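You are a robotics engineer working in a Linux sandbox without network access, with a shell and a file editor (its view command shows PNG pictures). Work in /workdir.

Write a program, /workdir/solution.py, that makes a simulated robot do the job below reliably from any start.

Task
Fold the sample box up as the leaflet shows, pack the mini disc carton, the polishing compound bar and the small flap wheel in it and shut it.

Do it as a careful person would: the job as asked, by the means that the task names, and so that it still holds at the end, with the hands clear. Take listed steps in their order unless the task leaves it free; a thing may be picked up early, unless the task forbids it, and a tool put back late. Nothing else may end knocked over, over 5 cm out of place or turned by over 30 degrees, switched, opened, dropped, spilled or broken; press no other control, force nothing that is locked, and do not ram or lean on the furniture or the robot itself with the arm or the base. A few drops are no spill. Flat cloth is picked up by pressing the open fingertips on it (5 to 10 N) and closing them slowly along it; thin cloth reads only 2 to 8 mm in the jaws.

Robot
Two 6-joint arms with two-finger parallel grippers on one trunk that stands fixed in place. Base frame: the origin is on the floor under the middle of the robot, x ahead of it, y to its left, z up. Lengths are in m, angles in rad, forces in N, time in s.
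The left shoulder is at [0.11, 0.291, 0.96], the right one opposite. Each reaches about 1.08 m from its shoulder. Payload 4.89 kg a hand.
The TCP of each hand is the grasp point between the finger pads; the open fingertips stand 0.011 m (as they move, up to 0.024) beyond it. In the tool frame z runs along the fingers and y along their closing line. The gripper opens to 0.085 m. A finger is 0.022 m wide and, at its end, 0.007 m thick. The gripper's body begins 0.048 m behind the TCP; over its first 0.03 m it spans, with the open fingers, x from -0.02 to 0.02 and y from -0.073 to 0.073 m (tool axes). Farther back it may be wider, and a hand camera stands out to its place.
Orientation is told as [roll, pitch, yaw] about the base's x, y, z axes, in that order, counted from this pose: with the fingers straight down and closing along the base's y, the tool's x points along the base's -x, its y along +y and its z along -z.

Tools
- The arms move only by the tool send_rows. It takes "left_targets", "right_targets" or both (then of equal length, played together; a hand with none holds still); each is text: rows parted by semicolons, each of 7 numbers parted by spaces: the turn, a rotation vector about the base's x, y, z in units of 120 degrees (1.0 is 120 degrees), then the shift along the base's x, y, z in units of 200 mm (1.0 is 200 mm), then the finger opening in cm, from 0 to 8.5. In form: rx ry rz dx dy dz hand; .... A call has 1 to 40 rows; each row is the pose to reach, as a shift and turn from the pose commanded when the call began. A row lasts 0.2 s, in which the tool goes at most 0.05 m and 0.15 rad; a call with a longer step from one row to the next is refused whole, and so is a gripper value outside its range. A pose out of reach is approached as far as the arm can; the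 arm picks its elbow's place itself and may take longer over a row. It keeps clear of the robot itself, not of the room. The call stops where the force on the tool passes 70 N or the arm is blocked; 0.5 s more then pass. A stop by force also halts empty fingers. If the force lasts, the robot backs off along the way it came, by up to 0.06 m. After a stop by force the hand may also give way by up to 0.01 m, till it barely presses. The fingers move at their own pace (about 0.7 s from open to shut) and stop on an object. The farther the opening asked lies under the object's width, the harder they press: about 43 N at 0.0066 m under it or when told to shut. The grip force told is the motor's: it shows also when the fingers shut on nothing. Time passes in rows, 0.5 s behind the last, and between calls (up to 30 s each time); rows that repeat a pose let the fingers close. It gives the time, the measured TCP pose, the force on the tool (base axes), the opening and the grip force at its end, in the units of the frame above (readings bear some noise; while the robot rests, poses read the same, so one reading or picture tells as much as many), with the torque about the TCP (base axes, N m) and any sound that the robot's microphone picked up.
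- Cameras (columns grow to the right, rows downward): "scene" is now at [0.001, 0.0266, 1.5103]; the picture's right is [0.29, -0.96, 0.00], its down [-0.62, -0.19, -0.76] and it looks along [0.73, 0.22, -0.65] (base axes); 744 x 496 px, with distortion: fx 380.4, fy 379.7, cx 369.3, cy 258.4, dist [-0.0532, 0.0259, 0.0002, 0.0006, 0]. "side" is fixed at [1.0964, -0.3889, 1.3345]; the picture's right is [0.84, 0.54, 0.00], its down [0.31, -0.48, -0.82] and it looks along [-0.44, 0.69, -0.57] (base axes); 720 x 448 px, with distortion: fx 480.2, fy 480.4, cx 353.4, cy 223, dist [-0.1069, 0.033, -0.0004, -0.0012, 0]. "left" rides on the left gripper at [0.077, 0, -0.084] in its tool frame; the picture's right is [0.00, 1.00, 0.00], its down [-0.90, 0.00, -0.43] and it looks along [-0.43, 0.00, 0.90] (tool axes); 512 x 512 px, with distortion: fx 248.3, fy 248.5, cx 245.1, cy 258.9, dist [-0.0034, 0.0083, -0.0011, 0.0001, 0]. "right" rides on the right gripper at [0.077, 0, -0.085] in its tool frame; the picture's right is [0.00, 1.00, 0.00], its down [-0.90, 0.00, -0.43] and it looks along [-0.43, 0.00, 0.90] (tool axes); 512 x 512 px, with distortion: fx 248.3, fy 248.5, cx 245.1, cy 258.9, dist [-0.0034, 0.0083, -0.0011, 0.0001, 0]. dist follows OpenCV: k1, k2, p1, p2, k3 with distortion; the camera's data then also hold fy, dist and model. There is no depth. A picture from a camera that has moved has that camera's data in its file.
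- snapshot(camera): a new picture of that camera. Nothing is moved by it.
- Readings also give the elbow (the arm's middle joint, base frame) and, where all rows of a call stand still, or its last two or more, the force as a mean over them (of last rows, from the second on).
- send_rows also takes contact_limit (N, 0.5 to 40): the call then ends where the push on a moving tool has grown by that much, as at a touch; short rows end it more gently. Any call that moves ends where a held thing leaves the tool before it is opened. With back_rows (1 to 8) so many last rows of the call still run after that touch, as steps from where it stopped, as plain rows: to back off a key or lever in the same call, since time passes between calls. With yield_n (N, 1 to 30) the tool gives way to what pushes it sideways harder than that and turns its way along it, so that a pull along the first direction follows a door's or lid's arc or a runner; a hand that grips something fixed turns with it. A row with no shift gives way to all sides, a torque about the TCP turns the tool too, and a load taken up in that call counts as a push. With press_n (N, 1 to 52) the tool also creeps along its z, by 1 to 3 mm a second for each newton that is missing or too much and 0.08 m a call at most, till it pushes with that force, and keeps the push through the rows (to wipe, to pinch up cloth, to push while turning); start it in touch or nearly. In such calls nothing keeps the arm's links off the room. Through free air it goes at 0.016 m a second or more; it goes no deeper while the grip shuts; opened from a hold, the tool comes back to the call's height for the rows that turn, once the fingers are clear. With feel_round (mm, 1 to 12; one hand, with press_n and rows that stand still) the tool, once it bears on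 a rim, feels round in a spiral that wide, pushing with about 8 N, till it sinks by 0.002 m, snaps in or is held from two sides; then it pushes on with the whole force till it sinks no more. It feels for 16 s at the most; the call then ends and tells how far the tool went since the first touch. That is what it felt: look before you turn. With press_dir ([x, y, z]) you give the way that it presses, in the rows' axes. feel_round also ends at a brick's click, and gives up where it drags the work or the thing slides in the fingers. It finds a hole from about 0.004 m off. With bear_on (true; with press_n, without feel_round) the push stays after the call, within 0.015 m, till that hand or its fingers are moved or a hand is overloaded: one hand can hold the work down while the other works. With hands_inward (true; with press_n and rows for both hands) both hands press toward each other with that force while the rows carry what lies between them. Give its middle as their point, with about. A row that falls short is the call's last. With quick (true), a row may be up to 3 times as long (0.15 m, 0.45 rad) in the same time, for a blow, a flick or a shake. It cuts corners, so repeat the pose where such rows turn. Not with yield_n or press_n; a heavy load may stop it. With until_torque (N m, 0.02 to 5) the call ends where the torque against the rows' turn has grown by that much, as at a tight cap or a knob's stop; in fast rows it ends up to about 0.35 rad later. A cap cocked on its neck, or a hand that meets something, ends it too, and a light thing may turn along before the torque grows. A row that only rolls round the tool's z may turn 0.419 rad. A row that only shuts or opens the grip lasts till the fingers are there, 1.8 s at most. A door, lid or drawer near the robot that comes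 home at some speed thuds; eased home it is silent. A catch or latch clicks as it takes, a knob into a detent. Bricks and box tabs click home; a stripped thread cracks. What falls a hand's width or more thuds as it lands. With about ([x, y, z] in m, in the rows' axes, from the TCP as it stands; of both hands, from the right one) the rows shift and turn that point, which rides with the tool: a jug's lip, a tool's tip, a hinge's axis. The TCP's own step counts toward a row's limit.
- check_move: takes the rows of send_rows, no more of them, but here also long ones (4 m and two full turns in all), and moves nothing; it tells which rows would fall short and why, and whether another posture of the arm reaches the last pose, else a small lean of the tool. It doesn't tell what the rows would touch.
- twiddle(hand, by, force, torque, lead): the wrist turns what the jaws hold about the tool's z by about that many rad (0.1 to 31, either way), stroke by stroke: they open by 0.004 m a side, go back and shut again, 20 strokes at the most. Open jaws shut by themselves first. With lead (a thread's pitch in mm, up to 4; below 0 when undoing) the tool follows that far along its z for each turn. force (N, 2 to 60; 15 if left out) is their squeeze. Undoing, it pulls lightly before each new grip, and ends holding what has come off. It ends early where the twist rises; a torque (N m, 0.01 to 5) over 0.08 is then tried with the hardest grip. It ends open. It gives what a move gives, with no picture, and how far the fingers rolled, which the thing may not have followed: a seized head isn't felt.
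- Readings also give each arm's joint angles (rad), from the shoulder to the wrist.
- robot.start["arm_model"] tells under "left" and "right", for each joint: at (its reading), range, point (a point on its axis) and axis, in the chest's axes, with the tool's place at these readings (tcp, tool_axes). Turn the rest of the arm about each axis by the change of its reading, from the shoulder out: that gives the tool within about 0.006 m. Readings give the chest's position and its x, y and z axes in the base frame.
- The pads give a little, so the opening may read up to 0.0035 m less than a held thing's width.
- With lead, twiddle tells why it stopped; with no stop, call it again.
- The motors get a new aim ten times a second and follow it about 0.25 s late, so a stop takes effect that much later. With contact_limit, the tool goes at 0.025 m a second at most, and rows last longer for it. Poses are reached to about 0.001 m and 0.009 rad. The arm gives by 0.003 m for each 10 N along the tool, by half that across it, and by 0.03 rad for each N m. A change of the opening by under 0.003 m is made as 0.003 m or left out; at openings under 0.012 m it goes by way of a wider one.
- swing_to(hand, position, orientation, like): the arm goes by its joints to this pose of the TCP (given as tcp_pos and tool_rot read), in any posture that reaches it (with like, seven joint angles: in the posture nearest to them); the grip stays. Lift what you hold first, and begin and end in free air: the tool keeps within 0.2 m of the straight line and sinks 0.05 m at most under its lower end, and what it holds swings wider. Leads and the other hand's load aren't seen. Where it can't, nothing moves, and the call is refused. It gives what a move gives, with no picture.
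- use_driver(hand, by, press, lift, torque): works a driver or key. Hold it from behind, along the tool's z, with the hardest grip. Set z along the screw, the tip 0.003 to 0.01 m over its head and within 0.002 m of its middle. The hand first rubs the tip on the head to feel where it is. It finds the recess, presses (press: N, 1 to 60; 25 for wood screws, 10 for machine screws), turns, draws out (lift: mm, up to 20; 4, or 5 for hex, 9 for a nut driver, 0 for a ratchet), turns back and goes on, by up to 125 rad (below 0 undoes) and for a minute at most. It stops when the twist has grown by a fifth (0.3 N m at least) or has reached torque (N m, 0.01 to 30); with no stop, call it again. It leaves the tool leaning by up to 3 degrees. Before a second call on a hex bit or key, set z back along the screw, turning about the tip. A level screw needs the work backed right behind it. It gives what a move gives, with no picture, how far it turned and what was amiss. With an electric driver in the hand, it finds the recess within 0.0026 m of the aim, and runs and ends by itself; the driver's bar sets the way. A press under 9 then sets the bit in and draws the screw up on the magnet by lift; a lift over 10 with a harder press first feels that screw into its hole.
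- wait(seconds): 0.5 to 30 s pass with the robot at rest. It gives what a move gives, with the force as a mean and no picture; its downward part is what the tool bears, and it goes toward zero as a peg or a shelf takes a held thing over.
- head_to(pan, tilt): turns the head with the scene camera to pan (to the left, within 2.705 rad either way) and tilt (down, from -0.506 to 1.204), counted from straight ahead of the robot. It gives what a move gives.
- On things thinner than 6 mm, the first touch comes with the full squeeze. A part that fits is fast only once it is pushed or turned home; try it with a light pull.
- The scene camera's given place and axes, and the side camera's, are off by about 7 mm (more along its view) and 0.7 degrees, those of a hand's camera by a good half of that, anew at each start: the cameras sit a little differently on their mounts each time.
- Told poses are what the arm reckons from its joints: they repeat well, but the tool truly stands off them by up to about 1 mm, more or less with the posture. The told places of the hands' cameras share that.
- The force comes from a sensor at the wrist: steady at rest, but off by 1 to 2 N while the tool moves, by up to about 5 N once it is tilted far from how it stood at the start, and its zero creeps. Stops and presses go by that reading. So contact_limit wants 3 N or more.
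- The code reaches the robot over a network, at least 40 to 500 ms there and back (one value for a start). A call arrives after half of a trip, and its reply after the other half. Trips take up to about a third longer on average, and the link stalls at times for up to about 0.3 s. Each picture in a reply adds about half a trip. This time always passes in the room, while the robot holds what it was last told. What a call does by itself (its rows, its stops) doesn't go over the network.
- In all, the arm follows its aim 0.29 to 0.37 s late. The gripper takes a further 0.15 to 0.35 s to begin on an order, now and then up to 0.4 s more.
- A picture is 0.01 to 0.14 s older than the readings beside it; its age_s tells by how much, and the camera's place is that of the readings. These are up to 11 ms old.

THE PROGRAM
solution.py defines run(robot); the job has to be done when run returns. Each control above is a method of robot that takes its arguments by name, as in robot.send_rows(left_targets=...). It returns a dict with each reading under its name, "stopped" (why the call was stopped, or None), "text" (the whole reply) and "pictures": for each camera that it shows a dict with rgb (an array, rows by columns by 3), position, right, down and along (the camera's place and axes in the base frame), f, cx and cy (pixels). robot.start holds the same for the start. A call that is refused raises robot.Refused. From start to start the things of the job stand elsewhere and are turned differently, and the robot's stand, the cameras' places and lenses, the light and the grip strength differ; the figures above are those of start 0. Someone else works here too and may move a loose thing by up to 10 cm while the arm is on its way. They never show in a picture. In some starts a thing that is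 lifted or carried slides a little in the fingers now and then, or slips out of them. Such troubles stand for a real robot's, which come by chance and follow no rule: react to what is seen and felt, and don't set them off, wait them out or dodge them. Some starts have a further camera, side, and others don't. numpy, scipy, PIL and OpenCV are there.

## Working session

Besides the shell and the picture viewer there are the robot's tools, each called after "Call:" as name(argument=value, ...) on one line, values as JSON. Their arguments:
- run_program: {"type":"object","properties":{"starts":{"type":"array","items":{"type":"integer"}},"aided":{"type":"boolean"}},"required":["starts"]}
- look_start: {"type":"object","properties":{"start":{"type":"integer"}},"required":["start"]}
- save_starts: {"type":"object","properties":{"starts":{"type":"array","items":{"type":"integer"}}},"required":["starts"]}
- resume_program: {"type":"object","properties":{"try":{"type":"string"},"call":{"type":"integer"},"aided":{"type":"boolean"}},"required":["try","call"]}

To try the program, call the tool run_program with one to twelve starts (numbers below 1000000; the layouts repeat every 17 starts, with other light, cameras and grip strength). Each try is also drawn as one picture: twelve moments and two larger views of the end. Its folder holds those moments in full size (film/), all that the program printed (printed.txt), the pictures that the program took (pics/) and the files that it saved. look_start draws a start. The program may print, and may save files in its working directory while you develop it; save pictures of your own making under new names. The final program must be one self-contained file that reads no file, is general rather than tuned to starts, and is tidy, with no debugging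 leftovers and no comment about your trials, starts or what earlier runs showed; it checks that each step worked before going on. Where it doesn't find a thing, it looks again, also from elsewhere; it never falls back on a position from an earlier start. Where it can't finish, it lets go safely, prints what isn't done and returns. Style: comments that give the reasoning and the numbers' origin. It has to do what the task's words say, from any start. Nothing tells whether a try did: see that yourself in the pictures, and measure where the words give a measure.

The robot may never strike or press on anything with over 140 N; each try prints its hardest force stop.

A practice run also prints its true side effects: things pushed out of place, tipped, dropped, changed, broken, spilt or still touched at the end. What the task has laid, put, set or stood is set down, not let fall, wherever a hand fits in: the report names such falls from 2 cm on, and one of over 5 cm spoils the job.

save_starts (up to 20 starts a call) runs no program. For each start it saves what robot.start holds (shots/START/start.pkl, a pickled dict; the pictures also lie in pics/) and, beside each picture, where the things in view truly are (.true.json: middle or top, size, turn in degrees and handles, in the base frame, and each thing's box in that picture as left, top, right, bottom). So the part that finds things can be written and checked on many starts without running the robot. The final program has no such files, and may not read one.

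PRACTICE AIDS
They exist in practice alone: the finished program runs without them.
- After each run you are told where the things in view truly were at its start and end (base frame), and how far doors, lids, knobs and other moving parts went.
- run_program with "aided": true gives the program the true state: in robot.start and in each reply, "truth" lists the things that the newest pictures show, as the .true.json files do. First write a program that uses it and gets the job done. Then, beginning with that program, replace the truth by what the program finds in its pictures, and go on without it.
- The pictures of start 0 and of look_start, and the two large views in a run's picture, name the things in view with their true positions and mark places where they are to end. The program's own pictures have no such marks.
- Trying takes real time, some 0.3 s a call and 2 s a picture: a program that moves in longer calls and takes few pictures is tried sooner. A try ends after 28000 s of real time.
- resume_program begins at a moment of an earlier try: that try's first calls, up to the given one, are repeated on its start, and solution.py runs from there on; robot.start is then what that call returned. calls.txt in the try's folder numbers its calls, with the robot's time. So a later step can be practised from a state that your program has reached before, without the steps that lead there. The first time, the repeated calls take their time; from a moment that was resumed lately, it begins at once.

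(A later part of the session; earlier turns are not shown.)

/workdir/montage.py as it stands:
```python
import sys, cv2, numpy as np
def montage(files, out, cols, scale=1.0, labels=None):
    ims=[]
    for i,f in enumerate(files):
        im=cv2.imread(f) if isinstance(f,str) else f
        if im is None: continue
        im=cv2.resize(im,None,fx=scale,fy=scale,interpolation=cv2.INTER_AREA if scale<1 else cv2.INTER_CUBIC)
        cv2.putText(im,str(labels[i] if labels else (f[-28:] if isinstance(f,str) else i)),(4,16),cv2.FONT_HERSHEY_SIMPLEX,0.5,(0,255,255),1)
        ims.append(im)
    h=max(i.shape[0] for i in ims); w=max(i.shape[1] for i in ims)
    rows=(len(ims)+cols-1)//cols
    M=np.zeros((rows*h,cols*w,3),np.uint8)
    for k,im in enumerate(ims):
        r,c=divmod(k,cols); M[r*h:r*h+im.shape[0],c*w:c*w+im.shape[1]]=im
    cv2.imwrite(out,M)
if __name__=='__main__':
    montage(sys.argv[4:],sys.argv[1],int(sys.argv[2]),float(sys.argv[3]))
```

Call:
run_program(starts=[404,406,412,413,414,415,416,417,418,419,420,421], aided=false)

```text
start 404: the program ran to its end; ended at 927 s after 381 calls; force stops 0; side effects: none; picture: runs/082_start404/film.png
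truly, at the start (base frame, m): sample box middle [0.73, -0.069, 0.741], turned -3.0 degrees; mini disc carton middle [0.683, -0.404, 0.75], turned 58.0 degrees; sample box inside top [0.73, -0.067, 0.743], turned -3.0 degrees; polishing compound bar middle [0.845, -0.463, 0.75], turned -105.0 degrees; small flap wheel middle [0.89, -0.325, 0.75], turned -159.0 degrees; sample box left back ear middle [0.619, 0.048, 0.741], turned to 0.0 degrees (shut 90.0, open 0.0); sample box left lid wing middle [0.635, 0.159, 0.741], turned to 0.0 degrees (shut 90.0, open 0.0); sample box left side middle [0.613, -0.063, 0.741], turned to 0.0 degrees (shut 90.0, open 0.0); sample box back wall middle [0.736, 0.043, 0.741], turned to -0.0 degrees (shut 90.0, open 0.0); sample box lid middle [0.741, 0.15, 0.741], turned to 0.0 degrees (shut 90.0, open 0.0); sample box left front ear middle [0.608, -0.176, 0.741], turned to -0.0 degrees (shut 90.0, open 0.0); sample box inner wall middle [0.722, -0.239, 0.741], turned to -0.0 degrees (shut 90.0, open 0.0); sample box lid flap middle [0.747, 0.252, 0.741], turned to 0.0 degrees (shut 90.0, open 0.0); sample box wall top middle [0.723, -0.21, 0.741], turned to -0.0 degrees (shut 90.0, open 0.0); sample box front wall middle [0.725, -0.181, 0.741], turned to -0.0 degrees (shut 90.0, open 0.0); sample box right back ear middle [0.853, 0.037, 0.741], turned to 0.0 degrees (shut 90.0, open 0.0)
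truly, at the end (base frame, m): sample box middle [0.667, 0.129, 0.741], turned 1.0 degrees; mini disc carton middle [0.7, 0.111, 0.753], turned 91.0 degrees; sample box inside top [0.667, 0.131, 0.743], turned 1.0 degrees; polishing compound bar middle [0.667, 0.176, 0.753], turned -179.0 degrees; small flap wheel middle [0.635, 0.11, 0.753], turned -157.0 degrees; sample box left back ear middle [0.602, 0.211, 0.767], turned to 89.5 degrees (shut 90.0, open 0.0); sample box back wall middle [0.665, 0.217, 0.767], turned to 87.6 degrees (shut 90.0, open 0.0); sample box left lid wing middle [0.582, 0.131, 0.771], turned to 96.0 degrees (shut 90.0, open 0.0); sample box left side middle [0.575, 0.127, 0.767], turned to 89.8 degrees (shut 90.0, open 0.0); sample box right back ear middle [0.728, 0.214, 0.767], turned to 89.4 degrees (shut 90.0, open 0.0); sample box lid middle [0.667, 0.136, 0.791], turned to 93.6 degrees (shut 90.0, open 0.0)
truly, parts that move: sample box left back ear turns from 90 (shut) to 0 (open) degrees: 0 at the start, -52.2 to 152.3 on the way, 89.5 at the end; sample box left lid wing turns from 90 (shut) to 0 (open) degrees: 0 at the start, 0 to 161.4 on the way, 96 at the end; sample box left side turns from 90 (shut) to 0 (open) degrees: 0 at the start, -1.3 to 152.8 on the way, 89.8 at the end; sample box back wall turns from 90 (shut) to 0 (open) degrees: -0 at the start, -0.1 to 90.5 on the way, 87.6 at the end; sample box lid turns from 90 (shut) to 0 (open) degrees: 0 at the start, -1 to 93.6 on the way, 93.6 at the end; sample box left front ear turns from 90 (shut) to 0 (open) degrees: -0 at the start, -52.2 to 147.4 on the way, 89.6 at the end; sample box inner wall turns from 90 (shut) to 0 (open) degrees: -0 at the start, -0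 to 108.3 on the way, 90 at the end; sample box lid flap turns from 90 (shut) to 0 (open) degrees: 0 at the start, 0 to 118.1 on the way, 86.2 at the end
The box is folded, packed and shut.

start 406: the program ran to its end; ended at 1049 s after 394 calls; force stops 0; side effects: none; picture: runs/082_start406/film.png
truly, at the start (base frame, m): sample box middle [0.742, -0.119, 0.741], turned 9.0 degrees; mini disc carton middle [0.712, -0.376, 0.75], turned -90.0 degrees; sample box inside top [0.742, -0.118, 0.743], turned 9.0 degrees; polishing compound bar middle [0.843, -0.519, 0.75], turned 49.0 degrees; small flap wheel middle [0.921, -0.402, 0.75], turned -90.0 degrees; sample box left lid wing middle [0.603, 0.084, 0.741], turned to 0.0 degrees (shut 90.0, open 0.0); sample box left back ear middle [0.61, -0.027, 0.741], turned to 0.0 degrees (shut 90.0, open 0.0); sample box lid middle [0.709, 0.097, 0.741], turned to 0.0 degrees (shut 90.0, open 0.0); sample box back wall middle [0.725, -0.008, 0.741], turned to -0.0 degrees (shut 90.0, open 0.0); sample box left side middle [0.626, -0.137, 0.741], turned to 0.0 degrees (shut 90.0, open 0.0); sample box lid flap middle [0.693, 0.199, 0.741], turned to 0.0 degrees (shut 90.0, open 0.0); sample box left front ear middle [0.644, -0.248, 0.741], turned to -0.0 degrees (shut 90.0, open 0.0); sample box right lid wing middle [0.814, 0.117, 0.741], turned to 0.0 degrees (shut 90.0, open 0.0); sample box right back ear middle [0.841, 0.009, 0.741], turned to 0.0 degrees (shut 90.0, open 0.0); sample box inner wall middle [0.768, -0.287, 0.741], turned to -0.0 degrees (shut 90.0, open 0.0); sample box wall top middle [0.764, -0.259, 0.741], turned to -0.0 degrees (shut 90.0, open 0.0)
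truly, at the end (base frame, m): sample box middle [0.665, 0.126, 0.741], turned 2.0 degrees; mini disc carton middle [0.7, 0.106, 0.753], turned -89.0 degrees; sample box inside top [0.665, 0.128, 0.743], turned 2.0 degrees; polishing compound bar middle [0.663, 0.172, 0.753], turned 2.0 degrees; small flap wheel middle [0.633, 0.105, 0.753], turned -74.0 degrees; sample box left back ear middle [0.6, 0.207, 0.767], turned to 89.9 degrees (shut 90.0, open 0.0); sample box back wall middle [0.663, 0.214, 0.767], turned to 87.7 degrees (shut 90.0, open 0.0); sample box left lid wing middle [0.581, 0.128, 0.769], turned to 96.2 degrees (shut 90.0, open 0.0); sample box left side middle [0.574, 0.123, 0.767], turned to 89.8 degrees (shut 90.0, open 0.0); sample box right back ear middle [0.726, 0.211, 0.767], turned to 89.5 degrees (shut 90.0, open 0.0); sample box lid middle [0.665, 0.133, 0.789], turned to 94.6 degrees (shut 90.0, open 0.0)
truly, parts that move: sample box left lid wing turns from 90 (shut) to 0 (open) degrees: 0 at the start, 0 to 161.6 on the way, 96.2 at the end; sample box left back ear turns from 90 (shut) to 0 (open) degrees: 0 at the start, -59.5 to 153.5 on the way, 89.9 at the end; sample box lid turns from 90 (shut) to 0 (open) degrees: 0 at the start, -0.8 to 94.6 on the way, 94.6 at the end; sample box back wall turns from 90 (shut) to 0 (open) degrees: -0 at the start, -0.2 to 90.5 on the way, 87.7 at the end; sample box left side turns from 90 (shut) to 0 (open) degrees: 0 at the start, -0.3 to 155 on the way, 89.8 at the end; sample box lid flap turns from 90 (shut) to 0 (open) degrees: 0 at the start, 0 to 116.1 on the way, 85.2 at the end; sample box left front ear turns from 90 (shut) to 0 (open) degrees: -0 at the start, -59.5 to 147.1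 on the way, 89.6 at the end; sample box right lid wing turns from 90 (shut) to 0 (open) degrees: 0 at the start, 0 to 165.8 on the way, 98.9 at the end
The box is folded, packed and shut.

start 412: the program ran to its end; ended at 929 s after 372 calls; force stops 0; side effects: none; picture: runs/082_start412/film.png
truly, at the start (base frame, m): sample box middle [0.817, -0.115, 0.741], turned 14.0 degrees; mini disc carton middle [0.731, -0.478, 0.75], turned -128.0 degrees; sample box inside top [0.817, -0.113, 0.743], turned 14.0 degrees; polishing compound bar middle [0.805, -0.389, 0.75], turned -166.0 degrees; small flap wheel middle [1.003, -0.396, 0.75], turned -159.0 degrees; sample box left lid wing middle [0.661, 0.076, 0.741], turned to 0.0 degrees (shut 90.0, open 0.0); sample box left back ear middle [0.677, -0.034, 0.741], turned to 0.0 degrees (shut 90.0, open 0.0); sample box lid middle [0.765, 0.098, 0.741], turned to 0.0 degrees (shut 90.0, open 0.0); sample box lid flap middle [0.741, 0.197, 0.741], turned to 0.0 degrees (shut 90.0, open 0.0); sample box back wall middle [0.791, -0.006, 0.741], turned to -0.0 degrees (shut 90.0, open 0.0); sample box right lid wing middle [0.868, 0.126, 0.741], turned to 0.0 degrees (shut 90.0, open 0.0); sample box left side middle [0.703, -0.143, 0.741], turned to 0.0 degrees (shut 90.0, open 0.0); sample box right back ear middle [0.904, 0.021, 0.741], turned to 0.0 degrees (shut 90.0, open 0.0); sample box left front ear middle [0.73, -0.252, 0.741], turned to -0.0 degrees (shut 90.0, open 0.0); sample box right side middle [0.931, -0.087, 0.741], turned to 0.0 degrees (shut 90.0, open 0.0); sample box front wall middle [0.844, -0.224, 0.741], turned to -0.0 degrees (shut 90.0, open 0.0)
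truly, at the end (base frame, m): sample box middle [0.685, 0.134, 0.741], turned 2.0 degrees; mini disc carton middle [0.718, 0.115, 0.753], turned -87.0 degrees; sample box inside top [0.685, 0.135, 0.743], turned 2.0 degrees; polishing compound bar middle [0.681, 0.181, 0.753], turned -178.0 degrees; small flap wheel middle [0.652, 0.114, 0.753], turned -155.0 degrees; sample box left back ear middle [0.619, 0.214, 0.767], turned to 90.4 degrees (shut 90.0, open 0.0); sample box back wall middle [0.681, 0.221, 0.767], turned to 87.7 degrees (shut 90.0, open 0.0); sample box left lid wing middle [0.6, 0.135, 0.771], turned to 97.3 degrees (shut 90.0, open 0.0); sample box left side middle [0.594, 0.13, 0.767], turned to 90.4 degrees (shut 90.0, open 0.0); sample box right back ear middle [0.745, 0.219, 0.767], turned to 89.5 degrees (shut 90.0, open 0.0); sample box lid middle [0.685, 0.141, 0.79], turned to 93.8 degrees (shut 90.0, open 0.0)
truly, parts that move: sample box left lid wing turns from 90 (shut) to 0 (open) degrees: 0 at the start, 0 to 163.4 on the way, 97.3 at the end; sample box left back ear turns from 90 (shut) to 0 (open) degrees: 0 at the start, -59.6 to 154.2 on the way, 90.4 at the end; sample box lid turns from 90 (shut) to 0 (open) degrees: 0 at the start, -1.1 to 93.8 on the way, 93.8 at the end; sample box lid flap turns from 90 (shut) to 0 (open) degrees: 0 at the start, 0 to 117.9 on the way, 86 at the end; sample box back wall turns from 90 (shut) to 0 (open) degrees: -0 at the start, -0.2 to 90.5 on the way, 87.7 at the end; sample box right lid wing turns from 90 (shut) to 0 (open) degrees: 0 at the start, 0 to 166.4 on the way, 99.2 at the end; sample box left side turns from 90 (shut) to 0 (open) degrees: 0 at the start, -0.2 to 155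 on the way, 90.4 at the end; sample box right back ear turns from 90 (shut) to 0 (open) degrees: 0 at the start, -40.1 to 147.9 on the way, 89.5 at the end
The box is folded, packed and shut.

start 413: the program ran to its end; ended at 983 s after 421 calls; force stops 0; side effects: none; picture: runs/082_start413/film.png
truly, at the start (base frame, m): sample box middle [0.817, -0.074, 0.741], turned 2.0 degrees; mini disc carton middle [0.985, -0.35, 0.75], turned -86.0 degrees; sample box inside top [0.817, -0.072, 0.743], turned 2.0 degrees; polishing compound bar middle [0.725, -0.437, 0.75], turned 174.0 degrees; small flap wheel middle [0.859, -0.43, 0.75], turned -11.0 degrees; sample box left back ear middle [0.697, 0.035, 0.741], turned to 0.0 degrees (shut 90.0, open 0.0); sample box left side middle [0.7, -0.077, 0.741], turned to 0.0 degrees (shut 90.0, open 0.0); sample box left lid wing middle [0.704, 0.146, 0.741], turned to 0.0 degrees (shut 90.0, open 0.0); sample box back wall middle [0.814, 0.039, 0.741], turned to -0.0 degrees (shut 90.0, open 0.0); sample box lid middle [0.811, 0.146, 0.741], turned to 0.0 degrees (shut 90.0, open 0.0); sample box left front ear middle [0.703, -0.189, 0.741], turned to -0.0 degrees (shut 90.0, open 0.0); sample box front wall middle [0.82, -0.186, 0.741], turned to -0.0 degrees (shut 90.0, open 0.0); sample box lid flap middle [0.808, 0.248, 0.741], turned to 0.0 degrees (shut 90.0, open 0.0); sample box right back ear middle [0.931, 0.041, 0.741], turned to 0.0 degrees (shut 90.0, open 0.0); sample box wall top middle [0.821, -0.215, 0.741], turned to -0.0 degrees (shut 90.0, open 0.0); sample box right side middle [0.934, -0.07, 0.741], turned to 0.0 degrees (shut 90.0, open 0.0)
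truly, at the end (base frame, m): sample box middle [0.734, 0.128, 0.741], turned 2.0 degrees; mini disc carton middle [0.769, 0.11, 0.753], turned -88.0 degrees; sample box inside top [0.734, 0.13, 0.743], turned 2.0 degrees; polishing compound bar middle [0.732, 0.176, 0.753], turned -178.0 degrees; small flap wheel middle [0.702, 0.109, 0.753], turned 5.0 degrees; sample box left back ear middle [0.669, 0.21, 0.767], turned to 90.1 degrees (shut 90.0, open 0.0); sample box back wall middle [0.732, 0.216, 0.767], turned to 87.6 degrees (shut 90.0, open 0.0); sample box left lid wing middle [0.649, 0.13, 0.772], turned to 95.6 degrees (shut 90.0, open 0.0); sample box left side middle [0.643, 0.126, 0.767], turned to 89.8 degrees (shut 90.0, open 0.0)
truly, parts that move: sample box left back ear turns from 90 (shut) to 0 (open) degrees: 0 at the start, -50.9 to 154 on the way, 90.1 at the end; sample box left side turns from 90 (shut) to 0 (open) degrees: 0 at the start, -1.6 to 152.5 on the way, 89.8 at the end; sample box left lid wing turns from 90 (shut) to 0 (open) degrees: 0 at the start, 0 to 160.6 on the way, 95.6 at the end; sample box back wall turns from 90 (shut) to 0 (open) degrees: -0 at the start, -0.2 to 90.5 on the way, 87.6 at the end; sample box lid turns from 90 (shut) to 0 (open) degrees: 0 at the start, -0.8 to 92.9 on the way, 92.9 at the end; sample box left front ear turns from 90 (shut) to 0 (open) degrees: -0 at the start, -50.9 to 148.2 on the way, 89.6 at the end; sample box front wall turns from 90 (shut) to 0 (open) degrees: -0 at the start, -0.2 to 90.5 on the way, 89.4 at the end; sample box lid flap turns from 90 (shut) to 0 (open) degrees: 0 at the start, 0 to 117.8 on the way, 86.8 at the end
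The box is folded, packed and shut.

start 414: the program ran to its end; ended at 768 s after 362 calls; force stops 0; side effects: none; picture: runs/082_start414/film.png
truly, at the start (base frame, m): sample box middle [0.77, -0.118, 0.741], turned -32.0 degrees; mini disc carton middle [0.689, -0.394, 0.75], turned 140.0 degrees; sample box inside top [0.771, -0.117, 0.743], turned -32.0 degrees; polishing compound bar middle [0.809, -0.462, 0.75], turned 177.0 degrees; small flap wheel middle [0.982, -0.4, 0.75], turned 98.0 degrees; sample box left back ear middle [0.729, 0.038, 0.741], turned to 0.0 degrees (shut 90.0, open 0.0); sample box left side middle [0.67, -0.057, 0.741], turned to 0.0 degrees (shut 90.0, open 0.0); sample box left lid wing middle [0.796, 0.127, 0.741], turned to 0.0 degrees (shut 90.0, open 0.0); sample box back wall middle [0.829, -0.023, 0.741], turned to -0.0 degrees (shut 90.0, open 0.0); sample box left front ear middle [0.611, -0.153, 0.741], turned to -0.0 degrees (shut 90.0, open 0.0); sample box lid middle [0.885, 0.068, 0.741], turned to 0.0 degrees (shut 90.0, open 0.0); sample box inner wall middle [0.681, -0.263, 0.741], turned to -0.0 degrees (shut 90.0, open 0.0); sample box lid flap middle [0.939, 0.156, 0.741], turned to 0.0 degrees (shut 90.0, open 0.0); sample box wall top middle [0.696, -0.239, 0.741], turned to -0.0 degrees (shut 90.0, open 0.0); sample box front wall middle [0.711, -0.214, 0.741], turned to -0.0 degrees (shut 90.0, open 0.0); sample box right front ear middle [0.81, -0.276, 0.741], turned to -0.0 degrees (shut 90.0, open 0.0)
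truly, at the end (base frame, m): sample box middle [0.727, 0.123, 0.741], turned -1.0 degrees; mini disc carton middle [0.76, 0.102, 0.753], turned 179.0 degrees; sample box inside top [0.727, 0.125, 0.743], turned -1.0 degrees; polishing compound bar middle [0.728, 0.17, 0.753], turned 179.0 degrees; small flap wheel middle [0.695, 0.104, 0.753], turned 97.0 degrees; sample box left back ear middle [0.665, 0.208, 0.767], turned to 89.5 degrees (shut 90.0, open 0.0); sample box back wall middle [0.728, 0.211, 0.767], turned to 87.7 degrees (shut 90.0, open 0.0); sample box left lid wing middle [0.643, 0.129, 0.77], turned to 97.1 degrees (shut 90.0, open 0.0); sample box left side middle [0.636, 0.125, 0.767], turned to 89.8 degrees (shut 90.0, open 0.0)
truly, parts that move: sample box left back ear turns from 90 (shut) to 0 (open) degrees: 0 at the start, -52.2 to 150.5 on the way, 89.5 at the end; sample box left side turns from 90 (shut) to 0 (open) degrees: 0 at the start, -0.1 to 152.8 on the way, 89.8 at the end; sample box left lid wing turns from 90 (shut) to 0 (open) degrees: 0 at the start, 0 to 163.2 on the way, 97.1 at the end; sample box back wall turns from 90 (shut) to 0 (open) degrees: -0 at the start, -0.1 to 90.5 on the way, 87.7 at the end; sample box left front ear turns from 90 (shut) to 0 (open) degrees: -0 at the start, -52.2 to 148 on the way, 89.6 at the end; sample box lid turns from 90 (shut) to 0 (open) degrees: 0 at the start, -0.7 to 93.9 on the way, 93.9 at the end; sample box inner wall turns from 90 (shut) to 0 (open) degrees: -0 at the start, -0 to 108.8 on the way, 89.4 at the end; sample box lid flap turns from 90 (shut) to 0 (open) degrees: 0 at the start, 0 to 117.3 on the way, 85.8 at the end
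The box is folded, packed and shut.

start 415: the program ran to its end; ended at 905 s after 390 calls; force stops 0; side effects: none; picture: runs/082_start415/film.png
truly, at the start (base frame, m): sample box middle [0.761, 0.32, 0.741], turned 43.0 degrees; mini disc carton middle [0.898, 0.062, 0.75], turned 56.0 degrees; sample box inside top [0.76, 0.321, 0.743], turned 43.0 degrees; polishing compound bar middle [1.03, 0.147, 0.75], turned -46.0 degrees; small flap wheel middle [1.005, -0.03, 0.75], turned 125.0 degrees; sample box left lid wing middle [0.532, 0.41, 0.741], turned to 0.0 degrees (shut 90.0, open 0.0); sample box left back ear middle [0.6, 0.322, 0.741], turned to 0.0 degrees (shut 90.0, open 0.0); sample box lid middle [0.612, 0.481, 0.741], turned to 0.0 degrees (shut 90.0, open 0.0); sample box lid flap middle [0.542, 0.556, 0.741], turned to 0.0 degrees (shut 90.0, open 0.0); sample box back wall middle [0.685, 0.402, 0.741], turned to -0.0 degrees (shut 90.0, open 0.0); sample box left side middle [0.676, 0.24, 0.741], turned to 0.0 degrees (shut 90.0, open 0.0); sample box right lid wing middle [0.688, 0.556, 0.741], turned to 0.0 degrees (shut 90.0, open 0.0); sample box right back ear middle [0.771, 0.482, 0.741], turned to 0.0 degrees (shut 90.0, open 0.0); sample box left front ear middle [0.752, 0.158, 0.741], turned to -0.0 degrees (shut 90.0, open 0.0); sample box right side middle [0.847, 0.4, 0.741], turned to 0.0 degrees (shut 90.0, open 0.0)
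truly, at the end (base frame, m): sample box middle [0.609, 0.328, 0.741], turned 46.0 degrees; mini disc carton middle [0.647, 0.339, 0.753], turned 45.0 degrees; sample box inside top [0.608, 0.329, 0.743], turned 46.0 degrees; polishing compound bar middle [0.576, 0.364, 0.753], turned 45.0 degrees; small flap wheel middle [0.6, 0.294, 0.753], turned -174.0 degrees
truly, parts that move: sample box left lid wing turns from 90 (shut) to 0 (open) degrees: 0 at the start, 0 to 160.8 on the way, 95.5 at the end; sample box left back ear turns from 90 (shut) to 0 (open) degrees: 0 at the start, -53.8 to 151.3 on the way, 89.5 at the end; sample box lid turns from 90 (shut) to 0 (open) degrees: 0 at the start, -0.7 to 94.4 on the way, 94.4 at the end; sample box lid flap turns from 90 (shut) to 0 (open) degrees: 0 at the start, 0 to 110.9 on the way, 85.3 at the end; sample box back wall turns from 90 (shut) to 0 (open) degrees: -0 at the start, -0.2 to 90.5 on the way, 87.7 at the end; sample box left side turns from 90 (shut) to 0 (open) degrees: 0 at the start, -2.9 to 153.3 on the way, 89.8 at the end; sample box right lid wing turns from 90 (shut) to 0 (open) degrees: 0 at the start, 0 to 167.2 on the way, 99.6 at the end; sample box right back ear turns from 90 (shut) to 0 (open) degrees: 0 at the start, -38.9 to 146.6 on the way, 89.5 at the end
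The box is folded, packed and shut.

start 416: the program ran to its end; ended at 812 s after 375 calls; force stops 0; side effects: none; picture: runs/082_start416/film.png
truly, at the start (base frame, m): sample box middle [0.786, -0.099, 0.741], turned 8.0 degrees; mini disc carton middle [0.713, -0.395, 0.75], turned 125.0 degrees; sample box inside top [0.786, -0.097, 0.743], turned 8.0 degrees; polishing compound bar middle [0.821, -0.387, 0.75], turned 156.0 degrees; small flap wheel middle [0.727, -0.491, 0.75], turned -90.0 degrees; sample box left back ear middle [0.656, -0.003, 0.741], turned to 0.0 degrees (shut 90.0, open 0.0); sample box left lid wing middle [0.651, 0.108, 0.741], turned to 0.0 degrees (shut 90.0, open 0.0); sample box left side middle [0.67, -0.114, 0.741], turned to 0.0 degrees (shut 90.0, open 0.0); sample box back wall middle [0.772, 0.012, 0.741], turned to -0.0 degrees (shut 90.0, open 0.0); sample box lid middle [0.758, 0.118, 0.741], turned to 0.0 degrees (shut 90.0, open 0.0); sample box left front ear middle [0.685, -0.226, 0.741], turned to -0.0 degrees (shut 90.0, open 0.0); sample box inner wall middle [0.808, -0.267, 0.741], turned to -0.0 degrees (shut 90.0, open 0.0); sample box lid flap middle [0.744, 0.22, 0.741], turned to 0.0 degrees (shut 90.0, open 0.0); sample box wall top middle [0.805, -0.239, 0.741], turned to -0.0 degrees (shut 90.0, open 0.0); sample box front wall middle [0.801, -0.21, 0.741], turned to -0.0 degrees (shut 90.0, open 0.0); sample box right back ear middle [0.888, 0.027, 0.741], turned to 0.0 degrees (shut 90.0, open 0.0)
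truly, at the end (base frame, m): sample box middle [0.683, 0.129, 0.741], turned 3.0 degrees; mini disc carton middle [0.717, 0.114, 0.753], turned 91.0 degrees; sample box inside top [0.683, 0.131, 0.743], turned 3.0 degrees; polishing compound bar middle [0.679, 0.178, 0.753], turned -178.0 degrees; small flap wheel middle [0.65, 0.112, 0.753], turned -72.0 degrees; sample box left back ear middle [0.616, 0.209, 0.767], turned to 90.0 degrees (shut 90.0, open 0.0); sample box back wall middle [0.679, 0.217, 0.767], turned to 87.7 degrees (shut 90.0, open 0.0); sample box left lid wing middle [0.598, 0.13, 0.769], turned to 97.5 degrees (shut 90.0, open 0.0); sample box left side middle [0.592, 0.125, 0.767], turned to 90.7 degrees (shut 90.0, open 0.0); sample box right back ear middle [0.741, 0.215, 0.767], turned to 89.5 degrees (shut 90.0, open 0.0); sample box lid middle [0.682, 0.136, 0.789], turned to 94.5 degrees (shut 90.0, open 0.0)
truly, parts that move: sample box left back ear turns from 90 (shut) to 0 (open) degrees: 0 at the start, -59 to 153.6 on the way, 90 at the end; sample box left lid wing turns from 90 (shut) to 0 (open) degrees: 0 at the start, 0 to 163.9 on the way, 97.5 at the end; sample box left side turns from 90 (shut) to 0 (open) degrees: 0 at the start, -0.6 to 154.9 on the way, 90.7 at the end; sample box back wall turns from 90 (shut) to 0 (open) degrees: -0 at the start, -0.1 to 90.5 on the way, 87.7 at the end; sample box lid turns from 90 (shut) to 0 (open) degrees: 0 at the start, -0.9 to 94.5 on the way, 94.5 at the end; sample box left front ear turns from 90 (shut) to 0 (open) degrees: -0 at the start, -59 to 151.1 on the way, 89.6 at the end; sample box inner wall turns from 90 (shut) to 0 (open) degrees: -0 at the start, -0 to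 107.8 on the way, 89.7 at the end; sample box lid flap turns from 90 (shut) to 0 (open) degrees: 0 at the start, 0 to 113.6 on the way, 85.2 at the end
The box is folded, packed and shut.

start 417: the program ran to its end; ended at 894 s after 391 calls; force stops 0; side effects: none; picture: runs/082_start417/film.png
truly, at the start (base frame, m): sample box middle [0.844, -0.119, 0.741], turned 22.0 degrees; mini disc carton middle [0.66, -0.266, 0.75], turned -167.0 degrees; sample box inside top [0.844, -0.117, 0.743], turned 22.0 degrees; polishing compound bar middle [0.864, -0.418, 0.75], turned 94.0 degrees; small flap wheel middle [0.953, -0.348, 0.75], turned -108.0 degrees; sample box left lid wing middle [0.661, 0.047, 0.741], turned to 0.0 degrees (shut 90.0, open 0.0); sample box lid flap middle [0.722, 0.179, 0.741], turned to 0.0 degrees (shut 90.0, open 0.0); sample box lid middle [0.761, 0.084, 0.741], turned to 0.0 degrees (shut 90.0, open 0.0); sample box left back ear middle [0.694, -0.06, 0.741], turned to 0.0 degrees (shut 90.0, open 0.0); sample box left front ear middle [0.779, -0.267, 0.741], turned to -0.0 degrees (shut 90.0, open 0.0); sample box back wall middle [0.802, -0.015, 0.741], turned to -0.0 degrees (shut 90.0, open 0.0); sample box right lid wing middle [0.859, 0.128, 0.741], turned to 0.0 degrees (shut 90.0, open 0.0); sample box left side middle [0.736, -0.163, 0.741], turned to 0.0 degrees (shut 90.0, open 0.0)
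truly, at the end (base frame, m): sample box middle [0.665, 0.12, 0.741], turned 2.0 degrees; mini disc carton middle [0.698, 0.103, 0.753], turned -178.0 degrees; sample box inside top [0.664, 0.122, 0.743], turned 2.0 degrees; polishing compound bar middle [0.664, 0.168, 0.753], turned -178.0 degrees; small flap wheel middle [0.633, 0.102, 0.753], turned -106.0 degrees; sample box left back ear middle [0.599, 0.201, 0.767], turned to 89.5 degrees (shut 90.0, open 0.0); sample box back wall middle [0.662, 0.208, 0.767], turned to 87.7 degrees (shut 90.0, open 0.0); sample box left lid wing middle [0.58, 0.122, 0.769], turned to 96.0 degrees (shut 90.0, open 0.0); sample box right back ear middle [0.725, 0.206, 0.767], turned to 89.5 degrees (shut 90.0, open 0.0); sample box left side middle [0.573, 0.117, 0.767], turned to 89.8 degrees (shut 90.0, open 0.0); sample box lid middle [0.664, 0.127, 0.789], turned to 94.6 degrees (shut 90.0, open 0.0)
truly, parts that move: sample box left lid wing turns from 90 (shut) to 0 (open) degrees: 0 at the start, 0 to 161.5 on the way, 96 at the end; sample box lid flap turns from 90 (shut) to 0 (open) degrees: 0 at the start, 0 to 114.7 on the way, 85.2 at the end; sample box lid turns from 90 (shut) to 0 (open) degrees: 0 at the start, -0.8 to 94.6 on the way, 94.6 at the end; sample box left back ear turns from 90 (shut) to 0 (open) degrees: 0 at the start, -53.2 to 151.8 on the way, 89.5 at the end; sample box left front ear turns from 90 (shut) to 0 (open) degrees: -0 at the start, -53.3 to 149.6 on the way, 89.6 at the end; sample box back wall turns from 90 (shut) to 0 (open) degrees: -0 at the start, -0.1 to 90.5 on the way, 87.7 at the end; sample box right lid wing turns from 90 (shut) to 0 (open) degrees: 0 at the start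, 0 to 167.1 on the way, 99.5 at the end; sample box left side turns from 90 (shut) to 0 (open) degrees: 0 at the start, -2.2 to 153.2 on the way, 89.8 at the end
The box is folded, packed and shut.

start 418: the program ran to its end; ended at 1017 s after 497 calls; force stops 1, the hardest at 70 N; side effects: none; picture: runs/082_start418/film.png
truly, at the start (base frame, m): sample box middle [0.725, 0.404, 0.741], turned 65.0 degrees; mini disc carton middle [0.892, 0.201, 0.75], turned -40.0 degrees; sample box inside top [0.723, 0.404, 0.743], turned 65.0 degrees; polishing compound bar middle [0.863, 0.104, 0.75], turned -27.0 degrees; small flap wheel middle [0.972, 0.11, 0.75], turned -68.0 degrees; sample box left lid wing middle [0.478, 0.399, 0.741], turned to 0.0 degrees (shut 90.0, open 0.0); sample box lid middle [0.525, 0.495, 0.741], turned to -0.0 degrees (shut 90.0, open 0.0); sample box left back ear middle [0.574, 0.344, 0.741], turned to 0.0 degrees (shut 90.0, open 0.0); sample box lid flap middle [0.432, 0.537, 0.741], turned to 0.0 degrees (shut 90.0, open 0.0); sample box back wall middle [0.622, 0.45, 0.741], turned to -0.0 degrees (shut 90.0, open 0.0); sample box right lid wing middle [0.566, 0.593, 0.741], turned to 0.0 degrees (shut 90.0, open 0.0); sample box left side middle [0.676, 0.297, 0.741], turned to 0.0 degrees (shut 90.0, open 0.0); sample box right back ear middle [0.672, 0.556, 0.741], turned to 0.0 degrees (shut 90.0, open 0.0); sample box right side middle [0.773, 0.51, 0.741], turned to 0.0 degrees (shut 90.0, open 0.0); sample box left front ear middle [0.778, 0.25, 0.741], turned to -0.0 degrees (shut 90.0, open 0.0); sample box front wall middle [0.827, 0.357, 0.741], turned to -0.0 degrees (shut 90.0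, open 0.0)
truly, at the end (base frame, m): sample box middle [0.632, 0.339, 0.741], turned 43.0 degrees; mini disc carton middle [0.669, 0.348, 0.753], turned 42.0 degrees; sample box inside top [0.63, 0.34, 0.743], turned 43.0 degrees; polishing compound bar middle [0.598, 0.373, 0.753], turned 43.0 degrees; small flap wheel middle [0.62, 0.302, 0.753], turned -9.0 degrees
truly, parts that move: sample box left lid wing turns from 90 (shut) to 0 (open) degrees: 0 at the start, -1.3 to 161 on the way, 95.6 at the end; sample box lid turns from 90 (shut) to 0 (open) degrees: -0 at the start, -0.7 to 94.4 on the way, 94.4 at the end; sample box left back ear turns from 90 (shut) to 0 (open) degrees: 0 at the start, -54.5 to 152.1 on the way, 89.6 at the end; sample box lid flap turns from 90 (shut) to 0 (open) degrees: 0 at the start, 0 to 112.5 on the way, 85.3 at the end; sample box back wall turns from 90 (shut) to 0 (open) degrees: -0 at the start, -0.2 to 90.5 on the way, 87.7 at the end; sample box right lid wing turns from 90 (shut) to 0 (open) degrees: 0 at the start, 0 to 168.2 on the way, 100.1 at the end; sample box left side turns from 90 (shut) to 0 (open) degrees: 0 at the start, -0.9 to 153.5 on the way, 90.9 at the end; sample box right back ear turns from 90 (shut) to 0 (open) degrees: 0 at the start, -57.4 to 147.7 on the way, 89.5 at the end
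The box is folded, packed and shut.

start 419: the program ran to its end; ended at 868 s after 393 calls; force stops 0; side effects: none; picture: runs/082_start419/film.png
truly, at the start (base frame, m): sample box middle [0.785, -0.042, 0.741], turned 1.0 degrees; mini disc carton middle [0.779, -0.468, 0.75], turned 100.0 degrees; sample box inside top [0.785, -0.04, 0.743], turned 1.0 degrees; polishing compound bar middle [0.858, -0.397, 0.75], turned 72.0 degrees; small flap wheel middle [0.706, -0.32, 0.75], turned 67.0 degrees; sample box left back ear middle [0.666, 0.068, 0.741], turned to 0.0 degrees (shut 90.0, open 0.0); sample box left lid wing middle [0.674, 0.179, 0.741], turned to 0.0 degrees (shut 90.0, open 0.0); sample box left side middle [0.667, -0.044, 0.741], turned to 0.0 degrees (shut 90.0, open 0.0); sample box back wall middle [0.783, 0.07, 0.741], turned to -0.0 degrees (shut 90.0, open 0.0); sample box lid middle [0.781, 0.177, 0.741], turned to 0.0 degrees (shut 90.0, open 0.0); sample box left front ear middle [0.669, -0.156, 0.741], turned to -0.0 degrees (shut 90.0, open 0.0); sample box lid flap middle [0.78, 0.28, 0.741], turned to 0.0 degrees (shut 90.0, open 0.0); sample box right back ear middle [0.9, 0.072, 0.741], turned to 0.0 degrees (shut 90.0, open 0.0); sample box right lid wing middle [0.888, 0.182, 0.741], turned to 0.0 degrees (shut 90.0, open 0.0); sample box front wall middle [0.786, -0.154, 0.741], turned to -0.0 degrees (shut 90.0, open 0.0); sample box right side middle [0.902, -0.04, 0.741], turned to 0.0 degrees (shut 90.0, open 0.0)
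truly, at the end (base frame, m): sample box middle [0.682, 0.127, 0.741], turned 2.0 degrees; mini disc carton middle [0.717, 0.108, 0.753], turned 91.0 degrees; sample box inside top [0.682, 0.129, 0.743], turned 2.0 degrees; polishing compound bar middle [0.683, 0.175, 0.753], turned 2.0 degrees; small flap wheel middle [0.65, 0.106, 0.753], turned 69.0 degrees; sample box left back ear middle [0.616, 0.208, 0.767], turned to 89.5 degrees (shut 90.0, open 0.0); sample box back wall middle [0.679, 0.215, 0.767], turned to 87.7 degrees (shut 90.0, open 0.0); sample box left lid wing middle [0.598, 0.129, 0.769], turned to 96.9 degrees (shut 90.0, open 0.0); sample box left side middle [0.591, 0.124, 0.767], turned to 89.8 degrees (shut 90.0, open 0.0); sample box right back ear middle [0.742, 0.213, 0.767], turned to 89.5 degrees (shut 90.0, open 0.0); sample box lid middle [0.682, 0.134, 0.789], turned to 94.6 degrees (shut 90.0, open 0.0)
truly, parts that move: sample box left back ear turns from 90 (shut) to 0 (open) degrees: 0 at the start, -57.1 to 153.6 on the way, 89.5 at the end; sample box left lid wing turns from 90 (shut) to 0 (open) degrees: 0 at the start, 0 to 162.8 on the way, 96.9 at the end; sample box left side turns from 90 (shut) to 0 (open) degrees: 0 at the start, -2.6 to 154.3 on the way, 89.8 at the end; sample box back wall turns from 90 (shut) to 0 (open) degrees: -0 at the start, -0.1 to 90.5 on the way, 87.7 at the end; sample box lid turns from 90 (shut) to 0 (open) degrees: 0 at the start, -0.8 to 94.6 on the way, 94.6 at the end; sample box left front ear turns from 90 (shut) to 0 (open) degrees: -0 at the start, -57.1 to 145.9 on the way, 89.6 at the end; sample box lid flap turns from 90 (shut) to 0 (open) degrees: 0 at the start, 0 to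 115.6 on the way, 85.2 at the end; sample box right back ear turns from 90 (shut) to 0 (open) degrees: 0 at the start, -48.4 to 146.1 on the way, 89.5 at the end
The box is folded, packed and shut.

start 420: the program ran to its end; ended at 792 s after 359 calls; force stops 0; side effects: none; picture: runs/082_start420/film.png
truly, at the start (base frame, m): sample box middle [0.736, -0.026, 0.741], turned -11.0 degrees; mini disc carton middle [0.799, -0.476, 0.75], turned 70.0 degrees; sample box inside top [0.736, -0.024, 0.743], turned -11.0 degrees; polishing compound bar middle [1.038, -0.343, 0.75], turned -12.0 degrees; small flap wheel middle [0.824, -0.355, 0.75], turned -35.0 degrees; sample box left back ear middle [0.642, 0.106, 0.741], turned to 0.0 degrees (shut 90.0, open 0.0); sample box left side middle [0.621, -0.004, 0.741], turned to 0.0 degrees (shut 90.0, open 0.0); sample box left lid wing middle [0.673, 0.213, 0.741], turned to 0.0 degrees (shut 90.0, open 0.0); sample box back wall middle [0.757, 0.085, 0.741], turned to -0.0 degrees (shut 90.0, open 0.0); sample box lid middle [0.777, 0.19, 0.741], turned to 0.0 degrees (shut 90.0, open 0.0); sample box left front ear middle [0.6, -0.114, 0.741], turned to -0.0 degrees (shut 90.0, open 0.0); sample box lid flap middle [0.796, 0.29, 0.741], turned to 0.0 degrees (shut 90.0, open 0.0); sample box front wall middle [0.715, -0.136, 0.741], turned to -0.0 degrees (shut 90.0, open 0.0)
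truly, at the end (base frame, m): sample box middle [0.679, 0.14, 0.741], turned 1.0 degrees; mini disc carton middle [0.711, 0.121, 0.753], turned 89.0 degrees; sample box inside top [0.679, 0.142, 0.743], turned 1.0 degrees; polishing compound bar middle [0.678, 0.188, 0.753], turned 1.0 degrees; small flap wheel middle [0.648, 0.121, 0.753], turned -35.0 degrees; sample box left back ear middle [0.614, 0.223, 0.767], turned to 89.5 degrees (shut 90.0, open 0.0); sample box back wall middle [0.677, 0.228, 0.767], turned to 87.7 degrees (shut 90.0, open 0.0); sample box left lid wing middle [0.594, 0.143, 0.77], turned to 96.7 degrees (shut 90.0, open 0.0); sample box left side middle [0.587, 0.139, 0.767], turned to 89.8 degrees (shut 90.0, open 0.0); sample box right back ear middle [0.74, 0.225, 0.767], turned to 89.5 degrees (shut 90.0, open 0.0); sample box lid middle [0.678, 0.147, 0.79], turned to 94.4 degrees (shut 90.0, open 0.0)
truly, parts that move: sample box left back ear turns from 90 (shut) to 0 (open) degrees: 0 at the start, -53.7 to 150.9 on the way, 89.5 at the end; sample box left side turns from 90 (shut) to 0 (open) degrees: 0 at the start, -2.8 to 153.3 on the way, 89.8 at the end; sample box left lid wing turns from 90 (shut) to 0 (open) degrees: 0 at the start, 0 to 162.5 on the way, 96.7 at the end; sample box back wall turns from 90 (shut) to 0 (open) degrees: -0 at the start, -0.1 to 90.5 on the way, 87.7 at the end; sample box lid turns from 90 (shut) to 0 (open) degrees: 0 at the start, -1 to 94.4 on the way, 94.4 at the end; sample box left front ear turns from 90 (shut) to 0 (open) degrees: -0 at the start, -53.7 to 147.9 on the way, 89.6 at the end; sample box lid flap turns from 90 (shut) to 0 (open) degrees: 0 at the start, 0 to 116.8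 on the way, 85.4 at the end; sample box front wall turns from 90 (shut) to 0 (open) degrees: -0 at the start, -0.1 to 90.5 on the way, 89.4 at the end
The box is folded, packed and shut.

start 421: the program ran to its end; ended at 891 s after 398 calls; force stops 0; side effects: none; picture: runs/082_start421/film.png
truly, at the start (base frame, m): sample box middle [0.73, -0.069, 0.741], turned -3.0 degrees; mini disc carton middle [0.683, -0.404, 0.75], turned 58.0 degrees; sample box inside top [0.73, -0.067, 0.743], turned -3.0 degrees; polishing compound bar middle [0.845, -0.463, 0.75], turned -105.0 degrees; small flap wheel middle [0.89, -0.325, 0.75], turned -159.0 degrees; sample box left back ear middle [0.619, 0.048, 0.741], turned to 0.0 degrees (shut 90.0, open 0.0); sample box left side middle [0.613, -0.063, 0.741], turned to 0.0 degrees (shut 90.0, open 0.0); sample box left lid wing middle [0.635, 0.159, 0.741], turned to 0.0 degrees (shut 90.0, open 0.0); sample box back wall middle [0.736, 0.043, 0.741], turned to -0.0 degrees (shut 90.0, open 0.0); sample box left front ear middle [0.608, -0.176, 0.741], turned to -0.0 degrees (shut 90.0, open 0.0); sample box lid middle [0.741, 0.15, 0.741], turned to 0.0 degrees (shut 90.0, open 0.0); sample box front wall middle [0.725, -0.181, 0.741], turned to -0.0 degrees (shut 90.0, open 0.0); sample box wall top middle [0.723, -0.21, 0.741], turned to -0.0 degrees (shut 90.0, open 0.0); sample box right back ear middle [0.853, 0.037, 0.741], turned to 0.0 degrees (shut 90.0, open 0.0); sample box lid flap middle [0.747, 0.252, 0.741], turned to 0.0 degrees (shut 90.0, open 0.0); sample box right side middle [0.847, -0.075, 0.741], turned to 0.0 degrees (shut 90.0, open 0.0)
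truly, at the end (base frame, m): sample box middle [0.668, 0.132, 0.741], turned 1.0 degrees; mini disc carton middle [0.702, 0.115, 0.753], turned 91.0 degrees; sample box inside top [0.668, 0.133, 0.743], turned 1.0 degrees; polishing compound bar middle [0.67, 0.18, 0.753], turned -179.0 degrees; small flap wheel middle [0.636, 0.114, 0.753], turned -156.0 degrees; sample box left back ear middle [0.603, 0.214, 0.767], turned to 89.5 degrees (shut 90.0, open 0.0); sample box back wall middle [0.665, 0.219, 0.767], turned to 87.7 degrees (shut 90.0, open 0.0); sample box left lid wing middle [0.582, 0.134, 0.77], turned to 95.5 degrees (shut 90.0, open 0.0); sample box left side middle [0.576, 0.129, 0.767], turned to 89.7 degrees (shut 90.0, open 0.0); sample box right back ear middle [0.729, 0.217, 0.767], turned to 89.5 degrees (shut 90.0, open 0.0); sample box lid middle [0.667, 0.139, 0.79], turned to 94.1 degrees (shut 90.0, open 0.0)
truly, parts that move: sample box left back ear turns from 90 (shut) to 0 (open) degrees: 0 at the start, -46 to 152.3 on the way, 89.5 at the end; sample box left side turns from 90 (shut) to 0 (open) degrees: 0 at the start, -1.3 to 151.2 on the way, 89.7 at the end; sample box left lid wing turns from 90 (shut) to 0 (open) degrees: 0 at the start, 0 to 160.7 on the way, 95.5 at the end; sample box back wall turns from 90 (shut) to 0 (open) degrees: -0 at the start, -0.1 to 90.5 on the way, 87.7 at the end; sample box left front ear turns from 90 (shut) to 0 (open) degrees: -0 at the start, -46 to 148.8 on the way, 89.6 at the end; sample box lid turns from 90 (shut) to 0 (open) degrees: 0 at the start, -1 to 94.1 on the way, 94.1 at the end; sample box front wall turns from 90 (shut) to 0 (open) degrees: -0 at the start, -0.2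 to 90.5 on the way, 89.4 at the end; sample box wall top turns from 90 (shut) to 0 (open) degrees: -0 at the start, -0 to 98 on the way, 89.7 at the end
The box is folded, packed and shut.
```

```bash
cd /workdir && grep -n -i "stop\|force" runs/082_start418/calls.txt runs/082_start418/printed.txt | head; awk '{print $1,$2,$4}' runs/082_start418/calls.txt | grep wait | tr '\n' ';'; echo; ls runs/082_start418/pics/*.png | xargs -n1 basename | tr '\n' ' '
```

```text
94 188.6 wait;116 240.1 wait;132 279.4 wait;141 306.0 wait;160 349.9 wait;176 389.8 wait;204 440.5 wait;246 524.8 wait;326 683.2 wait;340 716.8 wait;354 746.1 wait;368 775.6 wait;391 820.8 wait;474 958.4 wait;490 1002.6 wait;
000_left.png 000_right.png 000_scene.png 000_side.png 001_scene.png 004_left.png 007_left.png 011_left.png 013_left.png 032_left.png 034_left.png 049_left.png 051_left.png 066_left.png 068_left.png 082_left.png 086_left.png 089_left.png 091_left.png 095_right.png 097_right.png 100_right.png 104_left.png 110_right.png 124_right.png 130_right.png 136_left.png 150_left.png 154_right.png 160_left.png 168_left.png 171_left.png 179_left.png 187_right.png 192_left.png 200_left.png 205_left.png 210_right.png 218_right.png 224_left.png 230_right.png 246_right.png 248_right.png 262_right.png 263_right.png 275_left.png 281_right.png 294_right.png 299_right.png 302_left.png 304_left.png 316_left.png 318_left.png 330_left.png 332_left.png 344_left.png 346_left.png 357_left.png 360_right.png 366_left.png 379_left.png 381_left.png 393_left.png 395_left.png 408_left.png 410_left.png 423_left.png 425_left.png 429_right.png 434_left.png 447_left.png 452_right.png 455_left.png 458_left.png 466_left.png 473_left.png 476_left.png 478_left.png 486_left.png 497_left.png 500_left.png 502_left.png 510_left.png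 517_left.png 520_right.png 552_right.png 
```

View /workdir/runs/082_start418/film.png

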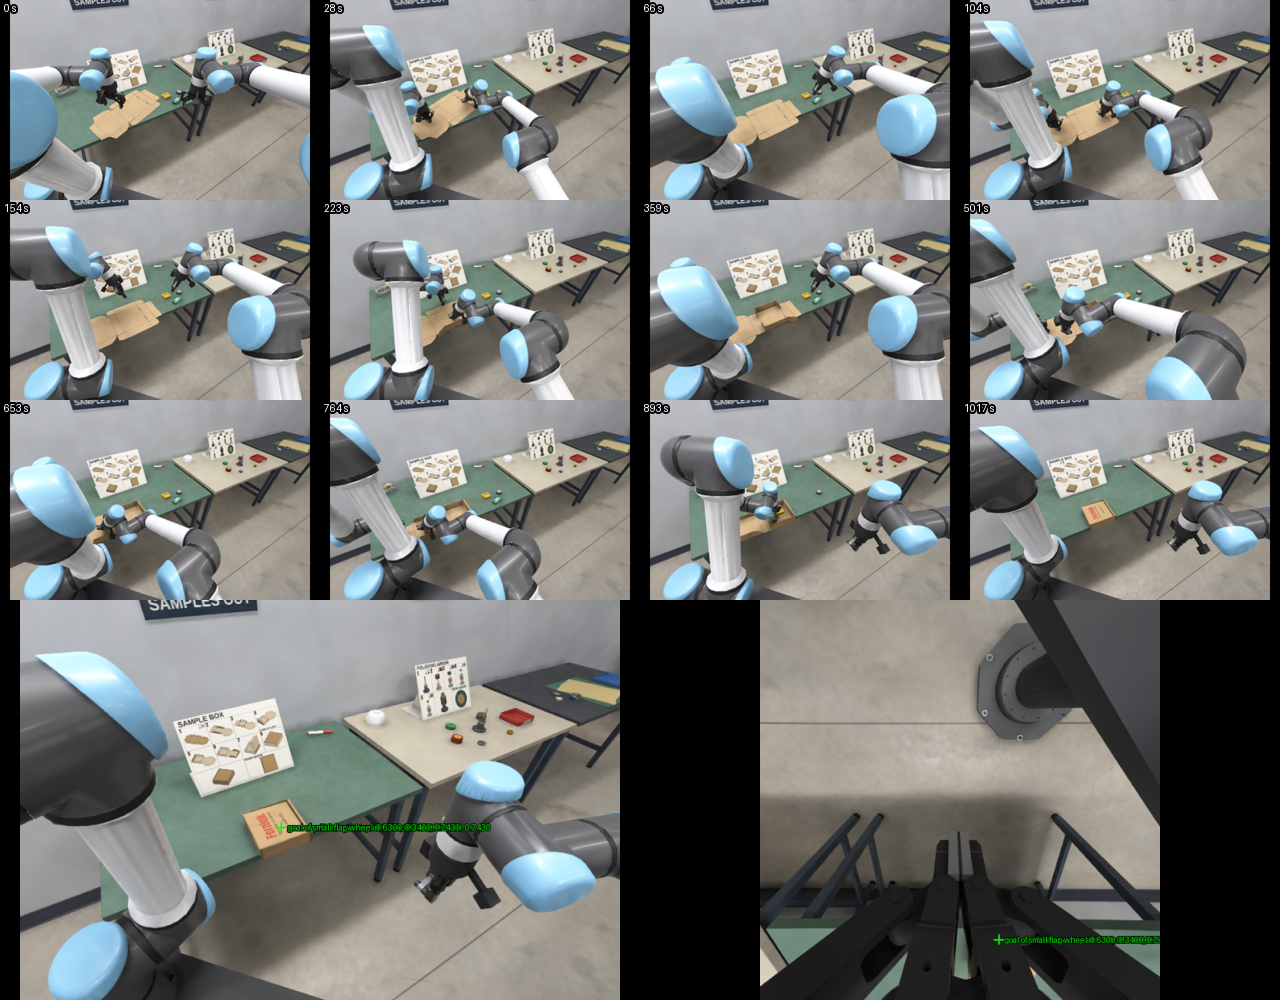

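```bash
cd /workdir && cd runs/082_start418/pics; python3 /workdir/montage.py /tmp/m.png 5 0.56 $(ls *.png | awk -F_ '$1>=275 && $1<=452'); sed -n '228,395p' ../calls.txt | awk '{printf "%s %s %s; ",$1,$2,substr($4,1,4)}'
```

```text
228 481.0 send; 229 482.3 send; 230 483.8 send; 231 487.5 send; 232 489.4 send; 233 489.5 snap; 234 491.5 send; 235 493.8 send; 236 496.4 send; 237 500.7 send; 238 500.8 snap; 239 502.4 send; 240 505.3 send; 241 508.0 send; 242 509.6 send; 243 510.7 send; 244 511.6 send; 245 516.2 send; 246 524.8 wait; 247 527.3 send; 248 528.5 send; 249 529.8 send; 250 529.9 snap; 251 533.9 send; 252 535.4 send; 253 537.2 send; 254 541.5 send; 255 541.6 snap; 256 545.2 send; 257 547.5 send; 258 547.5 snap; 259 549.8 send; 260 549.8 snap; 261 551.8 send; 262 554.1 send; 263 557.1 send; 264 559.5 send; 265 562.1 send; 266 563.6 send; 267 565.1 send; 268 566.6 send; 269 569.0 send; 270 571.5 send; 271 571.6 snap; 272 573.8 send; 273 573.9 snap; 274 575.9 send; 275 578.0 send; 276 581.1 send; 277 583.3 send; 278 585.9 send; 279 587.0 send; 280 588.5 send; 281 589.9 send; 282 592.4 send; 283 594.9 send; 284 595.0 snap; 285 597.2 send; 286 597.3 snap; 287 599.3 send; 288 601.4 send; 289 604.5 send; 290 606.7 send; 291 609.4 send; 292 610.5 send; 293 611.9 send; 294 613.4 send; 295 615.9 send; 296 618.3 send; 297 618.4 snap; 298 620.8 send; 299 620.8 snap; 300 622.9 send; 301 625.1 send; 302 628.2 send; 303 630.4 send; 304 633.1 send; 305 634.2 send; 306 635.6 send; 307 637.2 send; 308 639.7 send; 309 642.2 send; 310 642.2 snap; 311 644.6 send; 312 648.1 send; 313 648.2 snap; 314 650.2 send; 315 652.6 send; 316 655.3 send; 317 658.6 send; 318 658.7 snap; 319 660.2 send; 320 662.7 send; 321 665.4 send; 322 667.0 send; 323 668.1 send; 324 670.0 send; 325 674.7 send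; 326 683.2 wait; 327 686.6 send; 328 687.8 send; 329 689.3 send; 330 689.4 snap; 331 693.4 send; 332 693.5 snap; 333 695.0 send; 334 697.4 send; 335 700.1 send; 336 701.7 send; 337 703.6 send; 338 704.7 send; 339 708.2 send; 340 716.8 wait; 341 718.8 send; 342 720.3 send; 343 721.8 send; 344 721.8 snap; 345 723.5 send; 346 723.5 snap; 347 725.1 send; 348 727.4 send; 349 730.1 send; 350 731.7 send; 351 733.0 send; 352 734.1 send; 353 737.5 send; 354 746.1 wait; 355 748.2 send; 356 749.6 send; 357 751.1 send; 358 751.2 snap; 359 752.9 send; 360 752.9 snap; 361 754.5 send; 362 756.9 send; 363 759.6 send; 364 761.2 send; 365 762.5 send; 366 763.6 send; 367 767.0 send; 368 775.6 wait; 369 777.6 send; 370 779.1 send; 371 780.6 send; 372 780.7 snap; 373 782.3 send; 374 782.4 snap; 375 785.0 send; 376 786.5 send; 377 787.8 send; 378 787.8 snap; 379 789.8 send; 380 792.1 send; 381 794.8 send; 382 798.1 send; 383 798.2 snap; 384 799.8 send; 385 802.3 send; 386 804.9 send; 387 806.6 send; 388 807.6 send; 389 808.7 send; 390 812.2 send; 391 820.8 wait; 392 822.8 send; 393 824.3 send; 394 825.8 send; 395 825.8 snap; 
```

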